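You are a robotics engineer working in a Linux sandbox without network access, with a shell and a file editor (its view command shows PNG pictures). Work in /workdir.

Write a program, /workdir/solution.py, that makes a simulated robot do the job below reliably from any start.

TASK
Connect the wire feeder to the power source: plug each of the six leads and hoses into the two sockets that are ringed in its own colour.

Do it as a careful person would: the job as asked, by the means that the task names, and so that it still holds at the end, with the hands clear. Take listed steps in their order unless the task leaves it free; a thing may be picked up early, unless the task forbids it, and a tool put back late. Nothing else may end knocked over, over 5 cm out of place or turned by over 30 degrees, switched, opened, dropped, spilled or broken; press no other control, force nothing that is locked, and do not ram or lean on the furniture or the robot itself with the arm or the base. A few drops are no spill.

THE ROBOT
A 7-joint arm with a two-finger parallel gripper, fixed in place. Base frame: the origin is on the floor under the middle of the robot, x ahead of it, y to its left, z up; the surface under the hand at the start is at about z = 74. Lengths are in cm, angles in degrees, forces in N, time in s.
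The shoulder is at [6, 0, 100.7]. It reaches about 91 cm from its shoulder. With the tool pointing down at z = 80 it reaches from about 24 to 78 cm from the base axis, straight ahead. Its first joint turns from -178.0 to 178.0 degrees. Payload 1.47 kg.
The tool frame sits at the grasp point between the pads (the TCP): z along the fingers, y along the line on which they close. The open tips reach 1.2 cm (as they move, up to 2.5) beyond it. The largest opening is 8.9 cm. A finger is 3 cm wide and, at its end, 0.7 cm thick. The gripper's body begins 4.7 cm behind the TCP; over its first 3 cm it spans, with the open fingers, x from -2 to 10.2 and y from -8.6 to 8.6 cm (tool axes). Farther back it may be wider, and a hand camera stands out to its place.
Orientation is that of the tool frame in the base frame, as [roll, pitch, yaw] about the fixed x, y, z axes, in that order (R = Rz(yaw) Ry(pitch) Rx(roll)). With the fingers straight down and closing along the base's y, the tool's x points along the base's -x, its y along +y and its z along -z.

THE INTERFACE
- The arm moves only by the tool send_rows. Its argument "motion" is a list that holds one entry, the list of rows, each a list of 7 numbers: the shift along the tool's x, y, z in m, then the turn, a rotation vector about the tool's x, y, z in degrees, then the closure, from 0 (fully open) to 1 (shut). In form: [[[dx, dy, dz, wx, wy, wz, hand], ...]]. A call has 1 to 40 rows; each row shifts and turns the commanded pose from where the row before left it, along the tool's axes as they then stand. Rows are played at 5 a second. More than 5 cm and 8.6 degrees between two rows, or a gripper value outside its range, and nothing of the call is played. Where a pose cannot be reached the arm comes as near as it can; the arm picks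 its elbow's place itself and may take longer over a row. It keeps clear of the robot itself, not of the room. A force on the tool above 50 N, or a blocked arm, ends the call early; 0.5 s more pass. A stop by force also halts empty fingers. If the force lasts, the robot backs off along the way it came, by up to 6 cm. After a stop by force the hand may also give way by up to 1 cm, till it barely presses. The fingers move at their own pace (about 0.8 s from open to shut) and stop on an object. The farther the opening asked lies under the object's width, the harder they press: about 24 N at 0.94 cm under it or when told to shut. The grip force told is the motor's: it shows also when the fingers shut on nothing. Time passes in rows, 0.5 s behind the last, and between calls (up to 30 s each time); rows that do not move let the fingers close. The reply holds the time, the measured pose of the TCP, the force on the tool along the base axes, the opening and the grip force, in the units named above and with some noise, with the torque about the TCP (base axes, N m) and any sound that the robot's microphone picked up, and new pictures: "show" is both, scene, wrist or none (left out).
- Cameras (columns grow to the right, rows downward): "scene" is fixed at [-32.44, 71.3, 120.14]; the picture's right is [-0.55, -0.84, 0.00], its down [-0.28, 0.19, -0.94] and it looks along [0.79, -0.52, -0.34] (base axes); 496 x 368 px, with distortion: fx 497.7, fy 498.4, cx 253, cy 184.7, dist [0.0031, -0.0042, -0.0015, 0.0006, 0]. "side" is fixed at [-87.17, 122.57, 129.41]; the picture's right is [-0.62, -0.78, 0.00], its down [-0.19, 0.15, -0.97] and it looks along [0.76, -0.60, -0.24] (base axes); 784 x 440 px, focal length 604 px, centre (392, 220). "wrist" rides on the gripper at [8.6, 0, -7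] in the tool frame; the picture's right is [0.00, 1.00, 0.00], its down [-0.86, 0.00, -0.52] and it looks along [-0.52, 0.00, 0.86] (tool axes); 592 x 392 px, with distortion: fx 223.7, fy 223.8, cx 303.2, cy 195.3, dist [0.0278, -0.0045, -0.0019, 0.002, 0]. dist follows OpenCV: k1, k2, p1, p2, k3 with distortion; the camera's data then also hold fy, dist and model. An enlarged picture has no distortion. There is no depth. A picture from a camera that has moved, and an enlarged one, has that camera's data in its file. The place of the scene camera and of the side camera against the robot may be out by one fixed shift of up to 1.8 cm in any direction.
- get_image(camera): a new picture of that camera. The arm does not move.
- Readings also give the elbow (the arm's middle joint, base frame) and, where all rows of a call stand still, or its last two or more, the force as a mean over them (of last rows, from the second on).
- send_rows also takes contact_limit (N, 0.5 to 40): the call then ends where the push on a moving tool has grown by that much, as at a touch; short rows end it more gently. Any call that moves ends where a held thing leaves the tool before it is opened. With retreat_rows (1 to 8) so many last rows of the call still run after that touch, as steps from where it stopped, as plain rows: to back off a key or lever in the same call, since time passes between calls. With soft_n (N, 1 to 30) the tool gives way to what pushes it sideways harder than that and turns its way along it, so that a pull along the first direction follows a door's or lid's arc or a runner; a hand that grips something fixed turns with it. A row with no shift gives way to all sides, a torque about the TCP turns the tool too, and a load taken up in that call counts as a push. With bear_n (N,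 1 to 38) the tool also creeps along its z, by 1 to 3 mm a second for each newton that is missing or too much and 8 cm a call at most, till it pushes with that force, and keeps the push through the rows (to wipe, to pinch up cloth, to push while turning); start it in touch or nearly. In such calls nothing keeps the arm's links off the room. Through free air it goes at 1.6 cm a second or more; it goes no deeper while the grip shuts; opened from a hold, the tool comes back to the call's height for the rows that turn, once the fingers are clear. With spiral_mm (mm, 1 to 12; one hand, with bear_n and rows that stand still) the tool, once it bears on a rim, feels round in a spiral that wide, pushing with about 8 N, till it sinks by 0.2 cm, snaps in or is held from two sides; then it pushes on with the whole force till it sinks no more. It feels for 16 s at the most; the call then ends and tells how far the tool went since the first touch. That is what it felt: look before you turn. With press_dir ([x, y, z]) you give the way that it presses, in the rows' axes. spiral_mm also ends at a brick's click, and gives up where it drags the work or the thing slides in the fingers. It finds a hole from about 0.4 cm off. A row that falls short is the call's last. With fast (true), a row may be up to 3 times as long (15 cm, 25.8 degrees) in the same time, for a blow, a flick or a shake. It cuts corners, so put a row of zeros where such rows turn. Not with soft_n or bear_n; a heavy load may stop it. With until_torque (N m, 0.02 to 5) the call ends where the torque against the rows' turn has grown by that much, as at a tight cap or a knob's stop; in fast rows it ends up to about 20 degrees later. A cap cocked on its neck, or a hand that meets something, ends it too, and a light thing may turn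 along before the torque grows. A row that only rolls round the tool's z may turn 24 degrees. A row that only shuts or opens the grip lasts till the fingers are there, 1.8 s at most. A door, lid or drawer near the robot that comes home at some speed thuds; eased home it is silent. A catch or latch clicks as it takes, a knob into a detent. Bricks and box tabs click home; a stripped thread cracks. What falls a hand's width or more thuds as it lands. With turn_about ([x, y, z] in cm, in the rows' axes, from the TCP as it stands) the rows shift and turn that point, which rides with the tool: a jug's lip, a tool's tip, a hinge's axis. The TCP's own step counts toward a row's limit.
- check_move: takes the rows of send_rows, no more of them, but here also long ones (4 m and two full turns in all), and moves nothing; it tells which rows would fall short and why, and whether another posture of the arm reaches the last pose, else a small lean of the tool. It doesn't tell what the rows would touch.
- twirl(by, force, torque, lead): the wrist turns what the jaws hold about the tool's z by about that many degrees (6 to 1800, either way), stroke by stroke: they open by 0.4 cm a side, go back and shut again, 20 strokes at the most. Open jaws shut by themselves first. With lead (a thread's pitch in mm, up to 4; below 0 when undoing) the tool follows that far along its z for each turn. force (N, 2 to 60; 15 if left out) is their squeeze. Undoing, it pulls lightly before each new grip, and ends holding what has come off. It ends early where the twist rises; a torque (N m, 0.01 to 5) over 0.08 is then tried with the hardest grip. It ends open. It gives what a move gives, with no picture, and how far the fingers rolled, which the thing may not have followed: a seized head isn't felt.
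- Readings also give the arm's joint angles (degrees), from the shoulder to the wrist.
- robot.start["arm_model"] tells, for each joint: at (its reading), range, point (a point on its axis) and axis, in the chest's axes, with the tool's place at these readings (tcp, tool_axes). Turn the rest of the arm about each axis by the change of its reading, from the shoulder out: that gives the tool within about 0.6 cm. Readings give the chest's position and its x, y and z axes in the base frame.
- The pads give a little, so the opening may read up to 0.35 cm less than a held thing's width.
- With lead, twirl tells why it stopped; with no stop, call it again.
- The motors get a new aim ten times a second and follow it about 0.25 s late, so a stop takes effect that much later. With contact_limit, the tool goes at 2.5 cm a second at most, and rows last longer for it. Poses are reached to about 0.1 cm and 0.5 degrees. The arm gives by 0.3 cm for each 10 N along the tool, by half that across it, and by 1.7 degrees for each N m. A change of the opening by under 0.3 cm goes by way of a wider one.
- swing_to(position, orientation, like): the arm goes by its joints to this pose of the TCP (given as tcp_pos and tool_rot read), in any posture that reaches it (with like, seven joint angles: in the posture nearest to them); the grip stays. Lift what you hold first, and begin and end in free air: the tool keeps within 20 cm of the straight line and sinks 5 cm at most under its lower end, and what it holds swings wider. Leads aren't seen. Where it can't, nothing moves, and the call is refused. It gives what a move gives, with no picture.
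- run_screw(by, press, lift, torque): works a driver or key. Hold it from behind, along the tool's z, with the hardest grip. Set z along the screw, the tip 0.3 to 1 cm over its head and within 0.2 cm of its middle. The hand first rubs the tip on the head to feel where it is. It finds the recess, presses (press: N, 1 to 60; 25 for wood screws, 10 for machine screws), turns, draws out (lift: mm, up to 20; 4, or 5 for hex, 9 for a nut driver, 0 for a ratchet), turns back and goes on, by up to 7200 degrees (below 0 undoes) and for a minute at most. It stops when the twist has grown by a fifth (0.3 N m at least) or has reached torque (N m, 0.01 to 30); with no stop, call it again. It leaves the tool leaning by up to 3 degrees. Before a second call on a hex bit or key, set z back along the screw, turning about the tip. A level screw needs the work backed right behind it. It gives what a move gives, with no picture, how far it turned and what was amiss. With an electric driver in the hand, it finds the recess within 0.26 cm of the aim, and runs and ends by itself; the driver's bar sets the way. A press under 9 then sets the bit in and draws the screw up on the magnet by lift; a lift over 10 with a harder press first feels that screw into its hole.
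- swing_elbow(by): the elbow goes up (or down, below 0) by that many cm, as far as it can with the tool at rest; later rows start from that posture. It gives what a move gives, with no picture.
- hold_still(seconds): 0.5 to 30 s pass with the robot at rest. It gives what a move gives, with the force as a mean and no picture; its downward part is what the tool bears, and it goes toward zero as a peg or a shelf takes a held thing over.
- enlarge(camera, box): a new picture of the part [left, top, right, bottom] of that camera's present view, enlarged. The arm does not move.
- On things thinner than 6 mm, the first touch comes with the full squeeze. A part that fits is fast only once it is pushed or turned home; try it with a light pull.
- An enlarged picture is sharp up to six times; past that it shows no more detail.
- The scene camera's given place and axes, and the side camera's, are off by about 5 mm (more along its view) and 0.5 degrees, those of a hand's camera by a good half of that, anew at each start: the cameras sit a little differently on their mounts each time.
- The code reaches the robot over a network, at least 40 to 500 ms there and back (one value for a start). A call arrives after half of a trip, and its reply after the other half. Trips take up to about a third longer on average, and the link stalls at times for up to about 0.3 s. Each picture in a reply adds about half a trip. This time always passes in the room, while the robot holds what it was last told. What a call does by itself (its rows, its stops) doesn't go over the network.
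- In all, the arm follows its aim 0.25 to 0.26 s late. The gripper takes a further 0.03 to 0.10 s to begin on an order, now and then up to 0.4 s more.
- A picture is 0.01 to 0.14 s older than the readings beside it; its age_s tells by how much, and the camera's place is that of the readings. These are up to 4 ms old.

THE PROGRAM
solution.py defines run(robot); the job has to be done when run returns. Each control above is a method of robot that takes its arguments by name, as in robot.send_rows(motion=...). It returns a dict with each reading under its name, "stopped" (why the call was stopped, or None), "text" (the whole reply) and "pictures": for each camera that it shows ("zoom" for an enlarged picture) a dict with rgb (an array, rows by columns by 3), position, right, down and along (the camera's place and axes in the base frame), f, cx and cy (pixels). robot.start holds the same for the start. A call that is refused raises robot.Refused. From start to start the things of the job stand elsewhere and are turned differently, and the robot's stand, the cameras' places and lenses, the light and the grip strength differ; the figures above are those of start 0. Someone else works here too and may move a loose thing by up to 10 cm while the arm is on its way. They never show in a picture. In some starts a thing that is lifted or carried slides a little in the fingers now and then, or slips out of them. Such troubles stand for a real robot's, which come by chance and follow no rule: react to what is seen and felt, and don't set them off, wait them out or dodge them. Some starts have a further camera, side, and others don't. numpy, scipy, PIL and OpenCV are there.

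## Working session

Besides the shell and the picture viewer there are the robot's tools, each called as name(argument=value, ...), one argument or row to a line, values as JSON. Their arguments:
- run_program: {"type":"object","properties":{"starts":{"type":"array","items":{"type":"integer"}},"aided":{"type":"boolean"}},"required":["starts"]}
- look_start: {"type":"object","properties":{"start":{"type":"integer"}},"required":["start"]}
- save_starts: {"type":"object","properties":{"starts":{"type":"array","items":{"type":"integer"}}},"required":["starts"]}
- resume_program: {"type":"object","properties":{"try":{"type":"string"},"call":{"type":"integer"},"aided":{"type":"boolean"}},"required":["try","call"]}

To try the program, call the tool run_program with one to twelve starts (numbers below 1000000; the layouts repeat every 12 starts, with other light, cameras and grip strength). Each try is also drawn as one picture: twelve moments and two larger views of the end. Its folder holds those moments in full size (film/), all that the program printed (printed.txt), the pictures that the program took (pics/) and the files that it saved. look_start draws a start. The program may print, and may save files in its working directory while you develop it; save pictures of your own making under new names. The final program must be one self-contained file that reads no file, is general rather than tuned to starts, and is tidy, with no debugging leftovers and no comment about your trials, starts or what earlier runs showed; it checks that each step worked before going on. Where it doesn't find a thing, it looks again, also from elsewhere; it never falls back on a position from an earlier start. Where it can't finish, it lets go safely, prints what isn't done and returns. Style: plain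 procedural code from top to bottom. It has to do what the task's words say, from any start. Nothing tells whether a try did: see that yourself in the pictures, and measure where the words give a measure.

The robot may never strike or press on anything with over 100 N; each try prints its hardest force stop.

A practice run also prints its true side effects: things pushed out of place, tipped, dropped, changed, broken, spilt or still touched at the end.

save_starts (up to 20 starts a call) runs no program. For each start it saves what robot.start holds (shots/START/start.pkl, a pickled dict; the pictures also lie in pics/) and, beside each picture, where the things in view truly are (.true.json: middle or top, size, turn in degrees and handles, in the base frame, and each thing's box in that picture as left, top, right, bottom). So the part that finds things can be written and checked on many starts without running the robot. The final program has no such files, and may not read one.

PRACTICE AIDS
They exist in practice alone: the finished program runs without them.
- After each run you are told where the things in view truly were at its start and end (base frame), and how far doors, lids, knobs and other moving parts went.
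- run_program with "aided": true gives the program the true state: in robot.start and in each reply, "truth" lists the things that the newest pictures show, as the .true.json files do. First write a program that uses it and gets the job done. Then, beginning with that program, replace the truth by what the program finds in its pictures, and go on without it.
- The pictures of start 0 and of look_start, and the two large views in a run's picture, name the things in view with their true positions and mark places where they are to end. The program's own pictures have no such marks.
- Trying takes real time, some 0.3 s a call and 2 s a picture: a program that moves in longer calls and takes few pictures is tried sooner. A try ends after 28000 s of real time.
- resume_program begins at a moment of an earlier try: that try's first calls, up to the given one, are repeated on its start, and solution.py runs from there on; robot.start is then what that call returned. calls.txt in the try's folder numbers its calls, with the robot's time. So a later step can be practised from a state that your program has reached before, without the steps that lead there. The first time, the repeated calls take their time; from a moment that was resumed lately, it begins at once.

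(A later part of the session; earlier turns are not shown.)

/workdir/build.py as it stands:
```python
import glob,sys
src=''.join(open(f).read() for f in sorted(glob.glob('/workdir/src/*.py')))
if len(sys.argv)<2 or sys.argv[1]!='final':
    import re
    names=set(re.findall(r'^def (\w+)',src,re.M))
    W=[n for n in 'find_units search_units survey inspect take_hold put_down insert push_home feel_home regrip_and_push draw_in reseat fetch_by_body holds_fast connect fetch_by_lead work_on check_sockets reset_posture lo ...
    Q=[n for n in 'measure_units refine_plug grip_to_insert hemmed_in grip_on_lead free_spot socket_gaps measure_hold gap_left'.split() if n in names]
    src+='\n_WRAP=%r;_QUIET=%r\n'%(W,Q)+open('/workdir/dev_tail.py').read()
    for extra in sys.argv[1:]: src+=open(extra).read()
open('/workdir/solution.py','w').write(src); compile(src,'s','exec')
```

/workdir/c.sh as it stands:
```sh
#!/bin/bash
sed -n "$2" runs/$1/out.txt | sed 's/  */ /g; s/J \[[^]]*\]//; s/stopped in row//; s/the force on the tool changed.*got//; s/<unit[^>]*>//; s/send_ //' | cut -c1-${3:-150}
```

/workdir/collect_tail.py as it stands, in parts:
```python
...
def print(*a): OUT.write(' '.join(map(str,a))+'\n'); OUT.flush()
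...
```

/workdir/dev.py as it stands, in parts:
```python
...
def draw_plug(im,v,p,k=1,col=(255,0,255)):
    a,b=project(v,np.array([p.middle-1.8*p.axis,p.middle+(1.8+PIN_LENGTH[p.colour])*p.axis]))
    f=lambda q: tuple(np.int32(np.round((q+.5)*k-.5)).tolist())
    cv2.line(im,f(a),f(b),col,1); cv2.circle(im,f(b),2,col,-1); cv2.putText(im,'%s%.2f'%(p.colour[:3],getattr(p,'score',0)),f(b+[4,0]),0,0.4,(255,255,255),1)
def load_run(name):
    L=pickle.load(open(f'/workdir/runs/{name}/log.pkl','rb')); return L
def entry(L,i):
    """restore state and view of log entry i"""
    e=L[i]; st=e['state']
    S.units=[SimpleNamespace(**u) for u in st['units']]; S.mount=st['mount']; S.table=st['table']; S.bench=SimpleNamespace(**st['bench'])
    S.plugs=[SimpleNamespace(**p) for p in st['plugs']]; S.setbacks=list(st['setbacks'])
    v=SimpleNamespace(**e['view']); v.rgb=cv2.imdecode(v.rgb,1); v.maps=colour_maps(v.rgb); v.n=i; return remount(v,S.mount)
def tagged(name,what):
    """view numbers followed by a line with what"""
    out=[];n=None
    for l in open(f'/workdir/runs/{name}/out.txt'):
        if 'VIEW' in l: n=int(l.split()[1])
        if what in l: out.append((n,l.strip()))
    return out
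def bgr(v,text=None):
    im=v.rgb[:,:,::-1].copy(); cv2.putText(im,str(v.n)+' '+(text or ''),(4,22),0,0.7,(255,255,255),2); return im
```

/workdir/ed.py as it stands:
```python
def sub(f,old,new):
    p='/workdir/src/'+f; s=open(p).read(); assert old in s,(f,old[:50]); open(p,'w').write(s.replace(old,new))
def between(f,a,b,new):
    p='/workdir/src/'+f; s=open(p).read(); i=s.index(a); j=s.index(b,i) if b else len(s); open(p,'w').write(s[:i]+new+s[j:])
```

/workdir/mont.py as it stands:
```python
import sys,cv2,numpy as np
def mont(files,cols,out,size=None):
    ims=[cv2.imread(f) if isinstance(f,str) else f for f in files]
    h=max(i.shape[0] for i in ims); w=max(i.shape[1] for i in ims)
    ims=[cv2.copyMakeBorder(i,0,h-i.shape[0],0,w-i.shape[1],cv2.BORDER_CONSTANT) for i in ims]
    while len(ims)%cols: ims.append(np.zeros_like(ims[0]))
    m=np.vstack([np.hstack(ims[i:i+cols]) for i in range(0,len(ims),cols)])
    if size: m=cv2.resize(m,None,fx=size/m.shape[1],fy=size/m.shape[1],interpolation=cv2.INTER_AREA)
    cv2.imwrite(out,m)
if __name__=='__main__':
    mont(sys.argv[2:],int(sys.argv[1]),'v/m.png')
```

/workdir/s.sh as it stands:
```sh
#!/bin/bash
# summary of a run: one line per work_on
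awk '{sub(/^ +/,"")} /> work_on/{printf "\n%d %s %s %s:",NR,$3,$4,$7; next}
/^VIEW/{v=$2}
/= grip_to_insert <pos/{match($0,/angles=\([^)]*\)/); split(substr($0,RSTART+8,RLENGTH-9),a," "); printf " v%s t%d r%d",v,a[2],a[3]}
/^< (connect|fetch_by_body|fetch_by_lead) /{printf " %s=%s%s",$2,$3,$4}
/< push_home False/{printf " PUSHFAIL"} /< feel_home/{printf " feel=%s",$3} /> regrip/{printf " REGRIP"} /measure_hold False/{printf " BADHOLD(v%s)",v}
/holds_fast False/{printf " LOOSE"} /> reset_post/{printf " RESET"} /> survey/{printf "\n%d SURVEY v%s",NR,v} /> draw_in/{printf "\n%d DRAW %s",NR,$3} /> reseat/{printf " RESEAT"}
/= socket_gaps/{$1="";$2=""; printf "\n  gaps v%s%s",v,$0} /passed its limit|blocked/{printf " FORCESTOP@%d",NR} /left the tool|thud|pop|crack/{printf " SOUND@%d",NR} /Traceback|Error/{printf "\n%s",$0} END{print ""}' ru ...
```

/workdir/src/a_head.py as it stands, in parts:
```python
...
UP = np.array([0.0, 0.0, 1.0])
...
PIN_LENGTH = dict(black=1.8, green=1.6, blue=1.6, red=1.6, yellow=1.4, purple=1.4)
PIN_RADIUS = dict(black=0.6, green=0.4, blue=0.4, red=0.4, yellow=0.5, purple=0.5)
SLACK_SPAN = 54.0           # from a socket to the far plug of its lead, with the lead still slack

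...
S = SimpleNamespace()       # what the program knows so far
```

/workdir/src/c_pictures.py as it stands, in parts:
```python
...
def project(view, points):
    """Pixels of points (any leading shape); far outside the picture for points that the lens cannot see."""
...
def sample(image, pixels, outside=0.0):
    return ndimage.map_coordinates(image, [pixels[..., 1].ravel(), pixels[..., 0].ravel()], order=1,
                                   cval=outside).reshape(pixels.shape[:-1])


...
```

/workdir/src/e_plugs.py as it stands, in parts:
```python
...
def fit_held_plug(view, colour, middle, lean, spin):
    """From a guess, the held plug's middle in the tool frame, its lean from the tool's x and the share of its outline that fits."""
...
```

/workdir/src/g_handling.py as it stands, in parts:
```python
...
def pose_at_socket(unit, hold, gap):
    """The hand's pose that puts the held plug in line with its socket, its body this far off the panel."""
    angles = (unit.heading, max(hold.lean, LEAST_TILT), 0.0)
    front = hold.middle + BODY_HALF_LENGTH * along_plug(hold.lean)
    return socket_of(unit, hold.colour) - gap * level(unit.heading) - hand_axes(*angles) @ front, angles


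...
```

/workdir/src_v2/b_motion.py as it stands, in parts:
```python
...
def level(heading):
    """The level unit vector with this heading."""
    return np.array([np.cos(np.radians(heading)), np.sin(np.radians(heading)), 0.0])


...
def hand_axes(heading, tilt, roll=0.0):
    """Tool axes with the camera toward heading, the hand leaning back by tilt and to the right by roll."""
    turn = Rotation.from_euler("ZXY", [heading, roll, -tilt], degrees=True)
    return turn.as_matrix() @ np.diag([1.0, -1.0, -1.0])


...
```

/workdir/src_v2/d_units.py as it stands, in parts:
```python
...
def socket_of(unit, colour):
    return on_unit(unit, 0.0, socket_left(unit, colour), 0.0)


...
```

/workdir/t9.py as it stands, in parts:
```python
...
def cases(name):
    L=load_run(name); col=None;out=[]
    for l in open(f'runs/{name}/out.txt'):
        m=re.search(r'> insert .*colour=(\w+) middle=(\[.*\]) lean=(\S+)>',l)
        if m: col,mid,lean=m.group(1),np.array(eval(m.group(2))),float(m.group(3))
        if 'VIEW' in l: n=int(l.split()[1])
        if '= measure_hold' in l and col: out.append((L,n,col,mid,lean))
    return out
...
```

```bash
cd /workdir && cat > pf.sh <<'E'
#!/bin/bash
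grep -B7 -A12 '< push_home False' runs/$1/out.txt | grep '\.c\|hold <\|> insert' | sed 's/  */ /g; s/J \[[^]]*\]//; s/stopped in row//; s/the force on the tool changed.*got//; s/; the commanded.*one//; s/send_ //' | cut -c1-${2:-190}
E
chmod +x pf.sh; ./pf.sh 015_start13; ./pf.sh 015_start4; grep -h 'hold <colour' runs/015*/out.txt | grep '^ *hold' | sort -k2,2 | sed 's/ *hold <colour=//' | awk '{printf "%s %s %s; ",substr($1,1,3),substr($2,8),substr($3,6)}'
```

```text
 .c77 t181 4 [61.15,22.37,81.07] [49.0,20.0,-0.0] F [-0.4,-0.7,0.4] w 1.88  
 hold <colour=purple middle=[0.16,0.0,2.4] lean=19.65>
 .c79 t185 3 [62.45,23.71,80.98] [48.0,20.0,-0.0] F [0.1,0.6,-0.6] w 1.88  
 .c80 t187 15 contact [63.0,24.15,80.71] [48.0,19.0,0.0] F [-0.3,0.2,-0.7] w 1.83  STOP  9: 
 .c81 t190 6 [61.11,22.43,81.08] [48.0,19.0,-0.0] F [0.2,0.7,-0.1] w 1.83  
 hold <colour=purple middle=[0.02,0.0,2.41] lean=19.19>
 .c83 t193 4 [62.52,23.87,81.13] [48.0,19.0,0.0] F [0.3,-1.4,0.7] w 1.83  
 .c84 t195 7 contact [62.89,24.25,81.13] [48.0,19.0,0.0] F [-0.9,-0.8,-0.5] w 1.83  STOP  5: 
 .c85 t202 5 bear_n,spiral_,press_d [63.42,25.05,80.83] [48.0,18.0,-1.0] F [-1.2,-0.3,-1.3] w 1.83  STOP  5: it sank and bears again, or is held from two sides
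 .c86 t204 11 contact [63.79,25.39,80.83] [48.0,17.0,-1.0] F [-0.9,-1.2,0.2] w 1.83  STOP  8:  heard: snap
 .c60 t143 4 [39.8,41.95,81.47] [49.0,20.0,-0.0] F [-0.2,-1.5,-0.2] w 1.90  
 hold <colour=purple middle=[-0.02,0.0,2.63] lean=20.14>
 .c62 t146 4 [41.15,43.47,81.34] [49.0,20.0,-0.0] F [-1.6,-0.8,0.3] w 1.90  
 .c63 t149 15 contact [41.49,44.33,81.12] [49.0,18.0,-0.0] F [-0.2,0.6,0.3] w 1.86  STOP  10: 
 .c64 t151 6 [39.92,41.98,81.3] [49.0,20.0,-0.0] F [0.1,0.1,-0.7] w 1.86  
 hold <colour=purple middle=[-0.39,0.0,2.56] lean=19.72>
 .c66 t154 4 [41.37,43.84,81.37] [49.0,20.0,0.0] F [0.4,0.5,0.7] w 1.86  
 .c67 t156 6 contact [41.75,44.08,81.36] [49.0,20.0,0.0] F [-0.7,-0.4,0.0] w 1.86  STOP  4: 
 .c68 t163 5 bear_n,spiral_,press_d [42.44,44.82,81.06] [50.0,17.0,0.0] F [-0.8,-1.0,-0.9] w 1.86  STOP  5: it sank and bears again, or is held from two sides
 .c69 t165 11 contact [42.76,45.29,81.09] [50.0,16.0,0.0] F [-1.0,0.8,0.2] w 1.86  STOP  7:  heard: snap
 .c83 t192 4 [55.37,24.56,81.05] [41.0,20.0,0.0] F [0.8,0.5,0.1] w 1.80  
 hold <colour=red middle=[0.04,-0.0,2.56] lean=25.65>
 .c85 t195 3 [56.5,25.81,81.12] [41.0,26.0,-0.0] F [-0.5,-0.4,-0.6] w 1.80  
 .c86 t198 16 contact [57.1,26.38,80.9] [41.0,25.0,-0.0] F [-0.3,-0.7,-0.9] w 1.80  STOP  9: 
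 .c87 t200 6 [55.21,24.53,81.28] [41.0,27.0,-0.0] F [0.9,0.4,-0.6] w 1.80  
 hold <colour=red middle=[-0.18,-0.0,2.43] lean=19.19>
 .c89 t203 4 [57.05,26.04,81.22] [41.0,20.0,0.0] F [0.7,0.5,-0.3] w 1.80  
 .c90 t205 6 contact [57.31,26.4,81.29] [41.0,20.0,0.0] F [1.1,-1.0,-0.1] w 1.80  STOP  4: 
 .c91 t212 5 bear_n,spiral_,press_d [58.26,27.32,80.86] [41.0,16.0,-0.0] F [0.9,0.3,-2.0] w 1.80  STOP  5: it sank and bears again, or is held from two sides
 .c92 t214 11 contact [58.67,27.64,80.83] [41.0,16.0,-0.0] F [2.4,0.2,0.2] w 1.80  STOP  7:  heard: snap
bla [0.0,0.0,2.32] 19.84>; bla [0.07,0.0,2.25] 20.33>; bla [0.14,-0.0,2.87] 20.47>; bla [0.24,0.0,2.42] 20.43>; blu [-0.01,-0.0,2.83] 19.87>; blu [0.19,0.0,2.27] 20.05>; blu [0.36,0.0,2.28] 19.99>; blu [0.44,0.0,2.38] 19.92>; gre [-0.01,0.0,3.15] 30.35>; gre [0.05,-0.0,2.55] 19.94>; gre [0.26,0.0,2.24] 20.65>; gre [0.34,0.0,2.25] 20.13>; pur [-0.02,0.0,2.63] 20.14>; pur [-0.39,0.0,2.56] 19.72>; pur [0.02,0.0,2.41] 19.19>; pur [0.02,0.0,2.82] 20.01>; pur [0.16,0.0,2.4] 19.65>; pur [0.28,0.0,2.33] 20.19>; red [-0.18,-0.0,2.43] 19.19>; red [0.04,-0.0,2.56] 25.65>; red [0.21,0.0,2.28] 20.33>; red [0.23,0.0,2.21] 19.64>; red [0.31,0.0,2.21] 20.16>; yel [0.07,0.0,2.67] 19.92>; yel [0.22,0.0,2.23] 20.10>; yel [0.27,-0.0,2.32] 20.02>; yel [0.31,0.0,2.14] 20.32>; 
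```

```bash
cd /workdir && cat > t14.py <<'E'
from t9 import *
src=open('src/e_plugs.py').read()
R={}
for name in sys.argv[1:]:
    for L,n,col,mid,lean in cases(name):
        if col not in ('purple','yellow','red'): continue
        v=entry(L,n); best=[]
        r0,l0=PIN_RADIUS[col],PIN_LENGTH[col]
        tab=np.zeros((5,3))
        for i,dr in enumerate((-.1,-.05,0,.05,.1)):
            for j,dl in enumerate((-.2,0,.2)):
                PIN_RADIUS[col],PIN_LENGTH[col]=r0+dr,l0+dl
                tab[i,j]=max(fit_held_plug(v,col,mid,lean,sp)[2] for sp in (0,.39))
        PIN_RADIUS[col],PIN_LENGTH[col]=r0,l0
        R.setdefault(col,[]).append(tab)
for c in R: print(c,len(R[c]),PIN_RADIUS[c],PIN_LENGTH[c]); print(np.round(np.mean(R[c],axis=0).T,2))
E
python3 t14.py 012_start2 013_start1 014_start3
```

```text
purple 8 0.5 1.4
[[0.45 0.47 0.48 0.42 0.41]
 [0.47 0.5  0.51 0.44 0.4 ]
 [0.42 0.45 0.5  0.39 0.37]]
yellow 6 0.5 1.4
[[0.47 0.47 0.52 0.4  0.38]
 [0.48 0.5  0.55 0.44 0.38]
 [0.44 0.47 0.57 0.46 0.38]]
red 6 0.4 1.6
[[0.48 0.49 0.51 0.43 0.39]
 [0.48 0.49 0.53 0.43 0.4 ]
 [0.45 0.45 0.49 0.43 0.38]]
```

```bash
cd /workdir && cat > t15.py <<'E'
from dev import *
import re,collections
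R=collections.defaultdict(list)
for name in sys.argv[1:]:
    L=load_run(name)
    for n,l in tagged(name,'= refine_plug'):
        m=re.search(r'<(\w+) (\[.*\]) h(\S+)',l); col=m.group(1); mid=np.array(eval(m.group(2))); ax=level(float(m.group(3)))
        if mid[2]>76: continue
        mid[2]=74.9; v=entry(L,n); f=1-v.maps['wood']; side=np.cross(UP,ax); t=np.arange(-1,1.001,.01)
        w=np.mean([sample(v.maps['brass'],project(v,mid+a*ax+t[:,None]*side)) for a in (2.3,2.5,2.7)],axis=0)>.5
        t2=np.arange(-2.4,4.5,.01); b=sample(v.maps['brass'],project(v,mid+t2[:,None]*ax+0.25*side))>.5; c=sample(v.maps[col],project(v,mid+t2[:,None]*ax+.7*side))>.5
        if w.any() and c.any() and b.any(): R[col].append((np.ptp(t[w]),t2[b].max()-t2[c].max(),np.ptp(t2[c])))
for c,x in R.items(): print(c,len(x),np.round(np.median(x,axis=0),2),np.round(np.array(x)[:,0],2))
E
python3 t15.py 012_start2 013_start1 014_start3
```

```text
purple 6 [0.97 1.4  3.7 ] [0.96 1.01 0.97 0.96 0.95 0.97]
yellow 7 [0.96 1.37 3.74] [0.98 0.96 0.98 0.96 0.95 0.92 0.93]
red 6 [0.76 1.52 3.75] [0.78 0.76 0.75 0.76 0.72 1.38]
green 5 [0.76 1.53 3.71] [0.73 0.76 0.87 0.73 0.76]
blue 9 [0.75 1.54 3.71] [0.76 0.74 0.76 0.74 0.75 0.77 0.76 0.74 0.73]
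black 8 [1.16 1.85 3.63] [1.18 1.16 1.08 1.14 1.19 1.15 1.16 1.13]
```

```bash
cd /workdir && python3 - <<'E'
from ed import *
sub('g_handling.py','return socket_of(unit, hold.colour) - gap * level(unit.heading) - hand_axes(*angles) @ front, angles','return socket_of(unit, hold.colour) - PIN_PLAY * UP - gap * level(unit.heading) - hand_axes(*angles) @ front, angles')
sub('a_head.py','SLACK_SPAN =','PIN_PLAY = 0.12             # a pin lies this far under the middle of its ring\nSLACK_SPAN =')
E
python3 build.py
```

```text
(no output)
```

run_program(
  starts=[5,6,7],
  aided=true,
)

```text
start 5: the program ran to its end; ended at 642 s after 280 calls; force stops 0; side effects: none; picture: runs/016_start5/film.png
truly, at the start (base frame, cm): black weld lead middle [36.6, -1.4, 74.4]; black plug middle [36.6, 31.9, 74.9], turned 0.0 degrees; black plug middle [36.8, -34.7, 74.9], turned 0.0 degrees; green gas hose middle [41.8, 10.8, 74.4]; green plug middle [40.6, 44.0, 74.9], turned 2.0 degrees; green plug middle [43.0, -22.3, 74.9], turned 2.0 degrees; blue water hose middle [58.2, -10.7, 74.5]; blue plug middle [59.1, 22.3, 74.9], turned -8.0 degrees; blue plug middle [58.5, -43.8, 74.9], turned -1.0 degrees; red water hose middle [48.4, 7.4, 74.4]; red plug middle [48.6, 40.6, 74.9], turned 0.0 degrees; red plug middle [48.2, -25.7, 74.9], turned 0.0 degrees; yellow motor lead middle [51.5, -1.1, 74.4]; yellow plug middle [51.8, 32.0, 74.9], turned -1.0 degrees; yellow plug middle [51.1, -34.2, 74.9], turned -1.0 degrees; purple sensor lead middle [59.8, 7.4, 74.4]
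truly, at the end (base frame, cm): black weld lead middle [47.6, 12.7, 76.4]; black plug middle [64.3, 33.5, 78.8], turned -88.0 degrees; black plug middle [58.6, -9.3, 78.7], turned 88.0 degrees; green gas hose middle [45.7, 13.1, 76.1]; green plug middle [64.3, 28.5, 78.7], turned -89.0 degrees; green plug middle [58.6, -4.3, 78.8], turned 89.0 degrees; blue water hose middle [50.0, -0.3, 75.9]; blue plug middle [64.4, 23.4, 78.8], turned -88.0 degrees; blue plug middle [58.1, -24.3, 78.8], turned 88.0 degrees; red water hose middle [45.8, 3.1, 75.9]; red plug middle [64.5, 18.5, 78.7], turned -89.0 degrees; red plug middle [58.4, -14.3, 78.8], turned 88.0 degrees; yellow motor lead middle [48.6, -6.2, 75.6]; yellow plug middle [64.5, 13.5, 78.7], turned -89.0 degrees; yellow plug middle [57.9, -29.3, 78.8], turned 88.0 degrees; purple sensor lead middle [50.6, 2.0, 76.0]
real 1252 s, clock 642, setbacks ['bla:inspect', 'bla:inspect']

start 6: the program ran to its end; ended at 435 s after 249 calls; force stops 0; side effects: none; picture: runs/016_start6/film.png
truly, at the start (base frame, cm): black weld lead middle [40.1, -19.1, 74.4]; black plug middle [37.7, 14.1, 74.9], turned 4.0 degrees; black plug middle [42.5, -52.3, 74.9], turned 4.0 degrees; green gas hose middle [45.5, -3.9, 74.7]; green plug middle [42.6, 28.1, 74.9], turned 0.0 degrees; green plug middle [62.6, -28.8, 74.9], turned 62.0 degrees; blue water hose middle [46.0, -27.4, 74.4]; blue plug middle [44.7, 5.8, 74.9], turned 6.0 degrees; blue plug middle [46.5, -60.6, 74.9], turned 1.0 degrees; red water hose middle [50.1, -8.9, 74.4]; red plug middle [49.9, 24.3, 74.9], turned 0.0 degrees; red plug middle [50.3, -42.1, 74.9], turned 0.0 degrees; yellow motor lead middle [57.3, -23.5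, 74.5]; yellow plug middle [47.4, 6.3, 74.9], turned 41.0 degrees; yellow plug middle [57.3, -56.2, 74.9], turned -2.0 degrees; purple sensor lead middle [58.2, -11.4, 74.4]
truly, at the end (base frame, cm): black weld lead middle [50.1, -4.8, 76.6]; black plug middle [63.1, 16.7, 78.8], turned -86.0 degrees; black plug middle [65.2, -27.1, 78.7], turned 77.0 degrees; green gas hose middle [49.8, -2.5, 76.4]; green plug middle [63.3, 11.8, 78.7], turned -85.0 degrees; green plug middle [66.2, -22.2, 78.8], turned 77.0 degrees; blue water hose middle [50.4, -16.9, 75.9]; blue plug middle [63.6, 6.7, 78.7], turned -86.0 degrees; blue plug middle [61.8, -41.7, 78.8], turned 77.0 degrees; red water hose middle [48.2, -13.9, 75.9]; red plug middle [63.9, 1.8, 78.8], turned -86.0 degrees; red plug middle [64.0, -32.0, 78.8], turned 77.0 degrees; yellow motor lead middle [50.0, -24.6, 75.6]; yellow plug middle [64.1, -3.2, 78.8], turned -87.0 degrees; yellow plug middle [60.7, -46.6, 78.8], turned 77.0 degrees; purple sensor lead middle [55.0, -18.3, 75.8]
real 993 s, clock 435, setbacks ['pur:insert']

start 7: the program ran to its end; ended at 465 s after 246 calls; force stops 0; side effects: none; picture: runs/016_start7/film.png
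truly, at the start (base frame, cm): black weld lead middle [37.6, -16.3, 74.4]; black plug middle [36.6, 17.0, 74.9], turned 2.0 degrees; black plug middle [38.7, -49.6, 74.9], turned 2.0 degrees; green gas hose middle [44.8, 3.4, 74.4]; green plug middle [47.0, 36.5, 74.9], turned -5.0 degrees; green plug middle [41.9, -29.5, 74.9], turned -1.0 degrees; blue water hose middle [43.1, -4.2, 74.5]; blue plug middle [42.6, 28.3, 74.9], turned -8.0 degrees; blue plug middle [44.5, -36.7, 74.9], turned -12.0 degrees; red water hose middle [51.6, -4.1, 74.4]; red plug middle [53.0, 29.1, 74.9], turned -3.0 degrees; red plug middle [50.1, -37.3, 74.9], turned -3.0 degrees; yellow motor lead middle [55.4, -23.9, 74.4]; yellow plug middle [60.8, 8.7, 74.9], turned -9.0 degrees; yellow plug middle [50.1, -56.6, 74.9], turned -9.0 degrees; purple sensor lead middle [61.3, -2.9, 74.4]
truly, at the end (base frame, cm): black weld lead middle [53.3, 1.6, 76.6]; black plug middle [67.9, 22.5, 78.8], turned -91.0 degrees; black plug middle [66.8, -19.4, 78.8], turned 91.0 degrees; green gas hose middle [51.4, 2.1, 75.9]; green plug middle [67.7, 17.6, 78.8], turned -91.0 degrees; green plug middle [66.6, -14.4, 78.8], turned 91.0 degrees; blue water hose middle [54.9, -10.9, 76.7]; blue plug middle [67.6, 12.5, 78.8], turned -91.0 degrees; blue plug middle [67.0, -34.3, 78.7], turned 90.0 degrees; red water hose middle [51.5, -7.8, 75.7]; red plug middle [67.5, 7.5, 78.8], turned -91.0 degrees; red plug middle [66.8, -24.4, 78.8], turned 91.0 degrees; yellow motor lead middle [54.2, -19.4, 75.7]; yellow plug middle [67.3, 2.5, 78.7], turned -91.0 degrees; yellow plug middle [67.0, -39.4, 78.7], turned 91.0 degrees; purple sensor lead middle [52.8, -11.3, 75.7]
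real 969 s, clock 464, setbacks ['blu:inspect']
```

```bash
cd /workdir; for i in 5 6 7; do echo == $i; ./s.sh 016_start$i; done; ./pf.sh 016_start5 150;  ./pf.sh 016_start6 150; ./pf.sh 016_start7 150
```

```text
== 5
34 black [68.01,5.06,83.68] s0.88: 
44 SURVEY v9 red 
99 black [67.99,5.01,83.68] s0.85: 
109 SURVEY v18 blu 
165 purple [56.39,-25.37,74.88] s0.99: v27 t20 r22 PUSHFAIL REGRIP PUSHFAIL LOOSE feel=True OK yel 
265 purple [62.0,36.13,74.88] s0.98: v34 t20 r-18 PUSHFAIL REGRIP OK gre 
349 blue [58.26,-32.12,74.88] s0.96: v40 t30 r25 PUSHFAIL REGRIP OK yel red bla bla gre 
  gaps v58  blu:0.05 gre:0.10 bla:-0.00 pur:0.15 yel:0.10 red:0.10 
  gaps v60  red:0.10 bla:0.05 gre:0.10 yel:0.10 blu:0.15 pur:0.10 
== 6
 gre pur 
108 purple [61.37,21.5,74.89] s0.80: v15 t20 r-18 PUSHFAIL connect=putback pur red yel 
260 yellow [57.42,-56.33,74.89] s0.99: v27 t20 r5 OK red blu bla blu bla gre 
  gaps v48  blu:0.10 gre:0.10 bla:-0.00 pur:0.05 yel:0.10 red:0.05 
  gaps v50  red:0.10 bla:0.05 gre:0.10 yel:0.05 blu:0.15 pur:0.05 
== 7
 yel pur 
108 purple [64.77,29.93,74.93] s0.72: v15 t20 r-10 PUSHFAIL feel=True OK red gre red blu yel 
343 blue [42.72,28.0,74.93] s0.70: 
349 SURVEY v33 blu gre bla bla 
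  gaps v51  blu:0.05 gre:0.05 bla:-0.00 pur:0.10 yel:0.10 red:0.10 
  gaps v53  red:0.10 bla:0.05 gre:0.10 yel:0.05 blu:0.05 pur:0.05 
 .c87 t242 4 [53.35,-19.0,81.5] [-1.0,20.0,-0.0] F [0.1,0.8,0.3] w 1.98  
 hold <colour=purple middle=[0.02,-0.0,2.76] lean=19.72>
 .c89 t245 3 [55.16,-19.3,81.24] [-1.0,20.0,0.0] F [-0.1,0.0,-0.5] w 1.98  
 .c90 t249 15 contact [56.68,-19.48,80.86] [-1.0,18.0,1.0] F [-3.1,1.5,3.4] w 1.92  STOP  14: 
 .c91 t251 1 [56.67,-19.47,80.88] [-2.0,18.0,1.0] F [-0.4,-0.5,0.5] w 3.02  
 .c92 t252 2 [56.43,-19.28,80.68] [-2.0,20.0,-0.0] F [-0.4,-0.6,0.7] w 3.02  
 .c93 t254 1 [56.41,-19.3,80.66] [-2.0,20.0,-0.0] F [0.1,-0.9,0.1] w 1.95  
 .c94 t256 10 contact [56.66,-19.29,80.47] [-2.0,19.0,0.0] F [-0.4,0.9,0.4] w 1.92  STOP  8: 
 .c95 t258 3 [56.57,-19.31,80.55] [-1.0,20.0,0.0] F [3.2,0.2,0.8] w 1.92  
 .c96 t259 3 [56.49,-19.34,80.62] [-1.0,20.0,-0.0] F [3.7,-1.4,0.9] w 1.89  
 .c97 t261 3 [56.36,-19.32,80.64] [-1.0,20.0,0.0] F [3.6,0.0,0.2] w 1.89  
 .c98 t262 3 [56.3,-19.35,80.61] [-1.0,20.0,0.0] F [3.1,-0.9,0.3] w 1.89  
 .c99 t264 3 [55.91,-19.33,80.62] [-1.0,20.0,-0.0] F [0.0,-1.0,-0.3] w 1.89  
 .c100 t266 3 [55.59,-19.31,80.69] [-1.0,20.0,0.0] F [-0.5,-0.5,0.1] w 1.89  
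 .c101 t268 5 [53.25,-19.22,81.34] [-1.0,20.0,0.0] F [-0.2,-0.7,-0.2] w 1.89  
 hold <colour=purple middle=[0.18,-0.0,2.26] lean=19.51>
 .c136 t347 4 [59.67,8.36,81.28] [2.0,20.0,0.0] F [0.0,0.5,-1.6] w 1.95  
 hold <colour=purple middle=[0.03,0.0,2.79] lean=20.16>
 .c138 t350 3 [61.7,8.36,81.25] [2.0,20.0,0.0] F [-0.3,-1.2,-0.9] w 1.95  
 .c139 t354 14 contact [63.22,8.38,81.03] [1.0,18.0,-0.0] F [-3.3,-0.4,4.1] w 1.91  STOP  13: 
 .c140 t356 1 [63.22,8.38,81.04] [1.0,18.0,-0.0] F [0.7,-0.5,0.2] w 2.94  
 .c141 t357 2 [62.92,8.4,80.69] [2.0,20.0,-0.0] F [0.2,0.3,0.3] w 2.94  
 .c142 t358 1 [62.94,8.41,80.71] [2.0,20.0,-0.0] F [-0.5,-0.5,0.0] w 1.91  
 .c143 t361 9 contact [63.48,8.43,80.54] [2.0,19.0,0.0] F [-1.3,-0.1,0.3] w 1.91  STOP  8:  heard: snap
 .c144 t363 3 [63.41,8.43,80.6] [1.0,20.0,0.0] F [5.4,0.7,-0.3] w 1.87  
 .c145 t364 1 [63.41,8.43,80.6] [1.0,20.0,0.0] F [-1.2,0.9,0.1] w 1.87  
 .c175 t427 4 [52.23,-24.28,81.64] [-1.0,30.0,0.0] F [-0.1,0.2,-0.4] w 1.89  
 hold <colour=blue middle=[-0.17,0.0,3.11] lean=29.98>
 .c177 t431 4 [54.3,-24.23,81.46] [-1.0,30.0,-0.0] F [-0.7,-0.9,-0.7] w 1.89  
 .c178 t434 16 contact [56.09,-24.32,81.25] [-1.0,28.0,-0.0] F [-2.1,0.6,3.4] w 1.85  STOP  14: 
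 .c179 t436 1 [56.08,-24.33,81.28] [-1.0,28.0,-0.0] F [0.2,0.3,0.3] w 3.00  
 .c180 t438 3 [56.23,-24.25,80.71] [-1.0,20.0,0.0] F [0.8,-0.4,-0.6] w 3.00  
 .c181 t439 1 [56.22,-24.25,80.71] [-1.0,20.0,0.0] F [-0.2,0.4,-0.4] w 1.97  
 .c182 t442 10 contact [56.73,-24.29,80.68] [-1.0,20.0,0.0] F [-0.8,-0.2,-0.7] w 1.97  STOP  8:  heard: snap
 .c183 t443 3 [56.71,-24.29,80.68] [-1.0,20.0,-0.0] F [4.7,0.8,0.6] w 1.97  
 .c184 t445 1 [56.71,-24.29,80.69] [-1.0,20.0,0.0] F [-1.8,1.6,0.7] w 1.97  
 .c60 t118 5 [59.71,-8.67,81.44] [4.0,20.0,-0.0] F [-0.4,-0.7,0.2] w 1.74  
 hold <colour=purple middle=[-0.27,0.0,3.0] lean=19.93>
 .c62 t120 3 [61.6,-8.49,81.62] [4.0,20.0,-0.0] F [0.7,-1.1,0.7] w 1.74  
 .c63 t124 15 contact [63.89,-8.45,81.83] [3.0,19.0,0.0] F [-3.9,0.6,4.1] w 1.38  STOP  15: 
 .c64 t126 9 [59.72,-8.3,81.35] [4.0,21.0,-0.0] F [0.3,-0.3,-0.7] w 1.29  
 .c65 t128 4 [59.72,-8.32,85.84] [4.0,21.0,-0.0] F [-0.1,0.2,-0.4] w 1.29  
 .c66 t130 12 [52.64,15.39,85.97] [84.0,20.0,0.0] F [0.1,0.3,-1.2] w 1.29  
 .c67 t132 5 [52.89,15.38,79.14] [83.0,20.0,-0.0] F [0.3,0.2,0.2] w 1.29  
 .c68 t134 6 contact [52.93,15.42,78.67] [84.0,20.0,-0.0] F [-0.3,0.1,3.8] w 0.01  STOP  4: 
 .c69 t135 1 [52.77,15.45,78.47] [84.0,20.0,-0.0] F [-0.1,0.4,0.5] w 2.87  
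 .c70 t136 5 [52.9,15.48,85.98] [84.0,20.0,-0.0] F [0.2,0.5,0.1] w 2.87  
 .c60 t123 5 [62.29,-2.46,81.15] [-1.0,20.0,0.0] F [-0.3,-0.6,-0.5] w 1.89  
 hold <colour=purple middle=[0.13,-0.0,2.62] lean=20.00>
 .c62 t126 3 [64.16,-2.28,81.08] [-1.0,20.0,0.0] F [0.6,1.2,-0.6] w 1.89  
 .c63 t128 15 contact [64.8,-2.31,80.74] [-1.0,18.0,-0.0] F [-0.7,-0.2,0.1] w 1.89  STOP  9: 
 .c64 t130 6 [62.29,-2.4,81.19] [-1.0,20.0,0.0] F [0.7,0.3,-0.3] w 1.89  
 hold <colour=purple middle=[0.03,0.0,2.57] lean=19.34>
 .c66 t132 3 [64.23,-2.35,81.13] [-1.0,20.0,-0.0] F [0.6,0.2,-0.4] w 1.89  
 .c67 t134 7 contact [64.81,-2.38,81.15] [-1.0,19.0,-0.0] F [-0.9,0.4,-1.5] w 1.89  STOP  6: 
 .c68 t139 5 bear_n,spiral_,press_d [65.87,-2.46,81.06] [-1.0,16.0,-0.0] F [-0.5,0.5,-1.4] w 1.83  STOP  5: it sank and bears again, or is held from t
 .c69 t141 11 contact [66.3,-2.45,81.02] [-1.0,16.0,0.0] F [-1.2,-0.9,-1.7] w 1.83  STOP  8:  heard: snap
```

```bash
cd /workdir && ./c.sh 016_start5 '30,43p' 220 | grep -v '\.c'; ./c.sh 016_start7 '343,350p' 200| grep -v '\.c'; python3 - <<'E'
from dev import *
ims=[]
for name,idx in (('016_start5',(8,9)),('016_start7',(32,33)),('016_start6',(16,17))):
    L=load_run(name)
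    for i in idx:
        v=entry(L,i); im=bgr(v)
        for p in S.plugs: draw_plug(im,v,p)
        ims.append(im)
mont(ims,3,'v/m.png')
E
```

```text
 plugs bla[68,5]0.87 blu[59,22]0.84 bla[37,32]0.84 pur[62,40]0.82 gre[40,44]0.75 yel[52,31]0.74 red[49,41]0.70
 plugs bla[68,5]0.88 blu[59,22]0.84 bla[37,32]0.84 pur[62,40]0.82 gre[40,44]0.75 yel[52,31]0.74 red[49,41]0.70 gre[43,-22]0.63 pur[57,-25]0.61
 plugs pur[56,-25]1.00 bla[37,-35]1.00 gre[43,-22]0.92 yel[51,-34]0.88 red[48,-26]0.86 blu[59,-44]0.79 bla[68,5]0.88 blu[59,22]0.84 pur[62,40]0.82 gre[40,44]0.75 yel[52,31]0.74 red[49,41]0.70
< find_units True
> work_on <black [68.01,5.06,83.68] h180 p0 s0.88>
 > inspect <black [68.01,5.06,83.68] h180 p0 s0.88>
 VIEW 8 call 19
 plugs yel[52,32]0.82 pur[63,41]0.79 blu[59,22]0.72 red[49,41]0.71 pur[56,-25]1.00 bla[37,-35]1.00 gre[43,-22]0.92 yel[51,-34]0.88 bla[68,5]0.88 red[48,-26]0.86 blu[59,-44]0.79 gre[40,44]0.75
 VIEW 9 call 21
 = refine_plug <black [68.87,6.41,83.68] h-145 p0 s0.14>
> work_on <blue [42.72,28.0,74.93] h84 p0 s0.70>
 > inspect <blue [42.72,28.0,74.93] h84 p0 s0.70>
 VIEW 33 call 161
 plugs bla[37,17]0.83 gre[47,36]0.73 bla[39,-50]1.00
> survey -20.00
```

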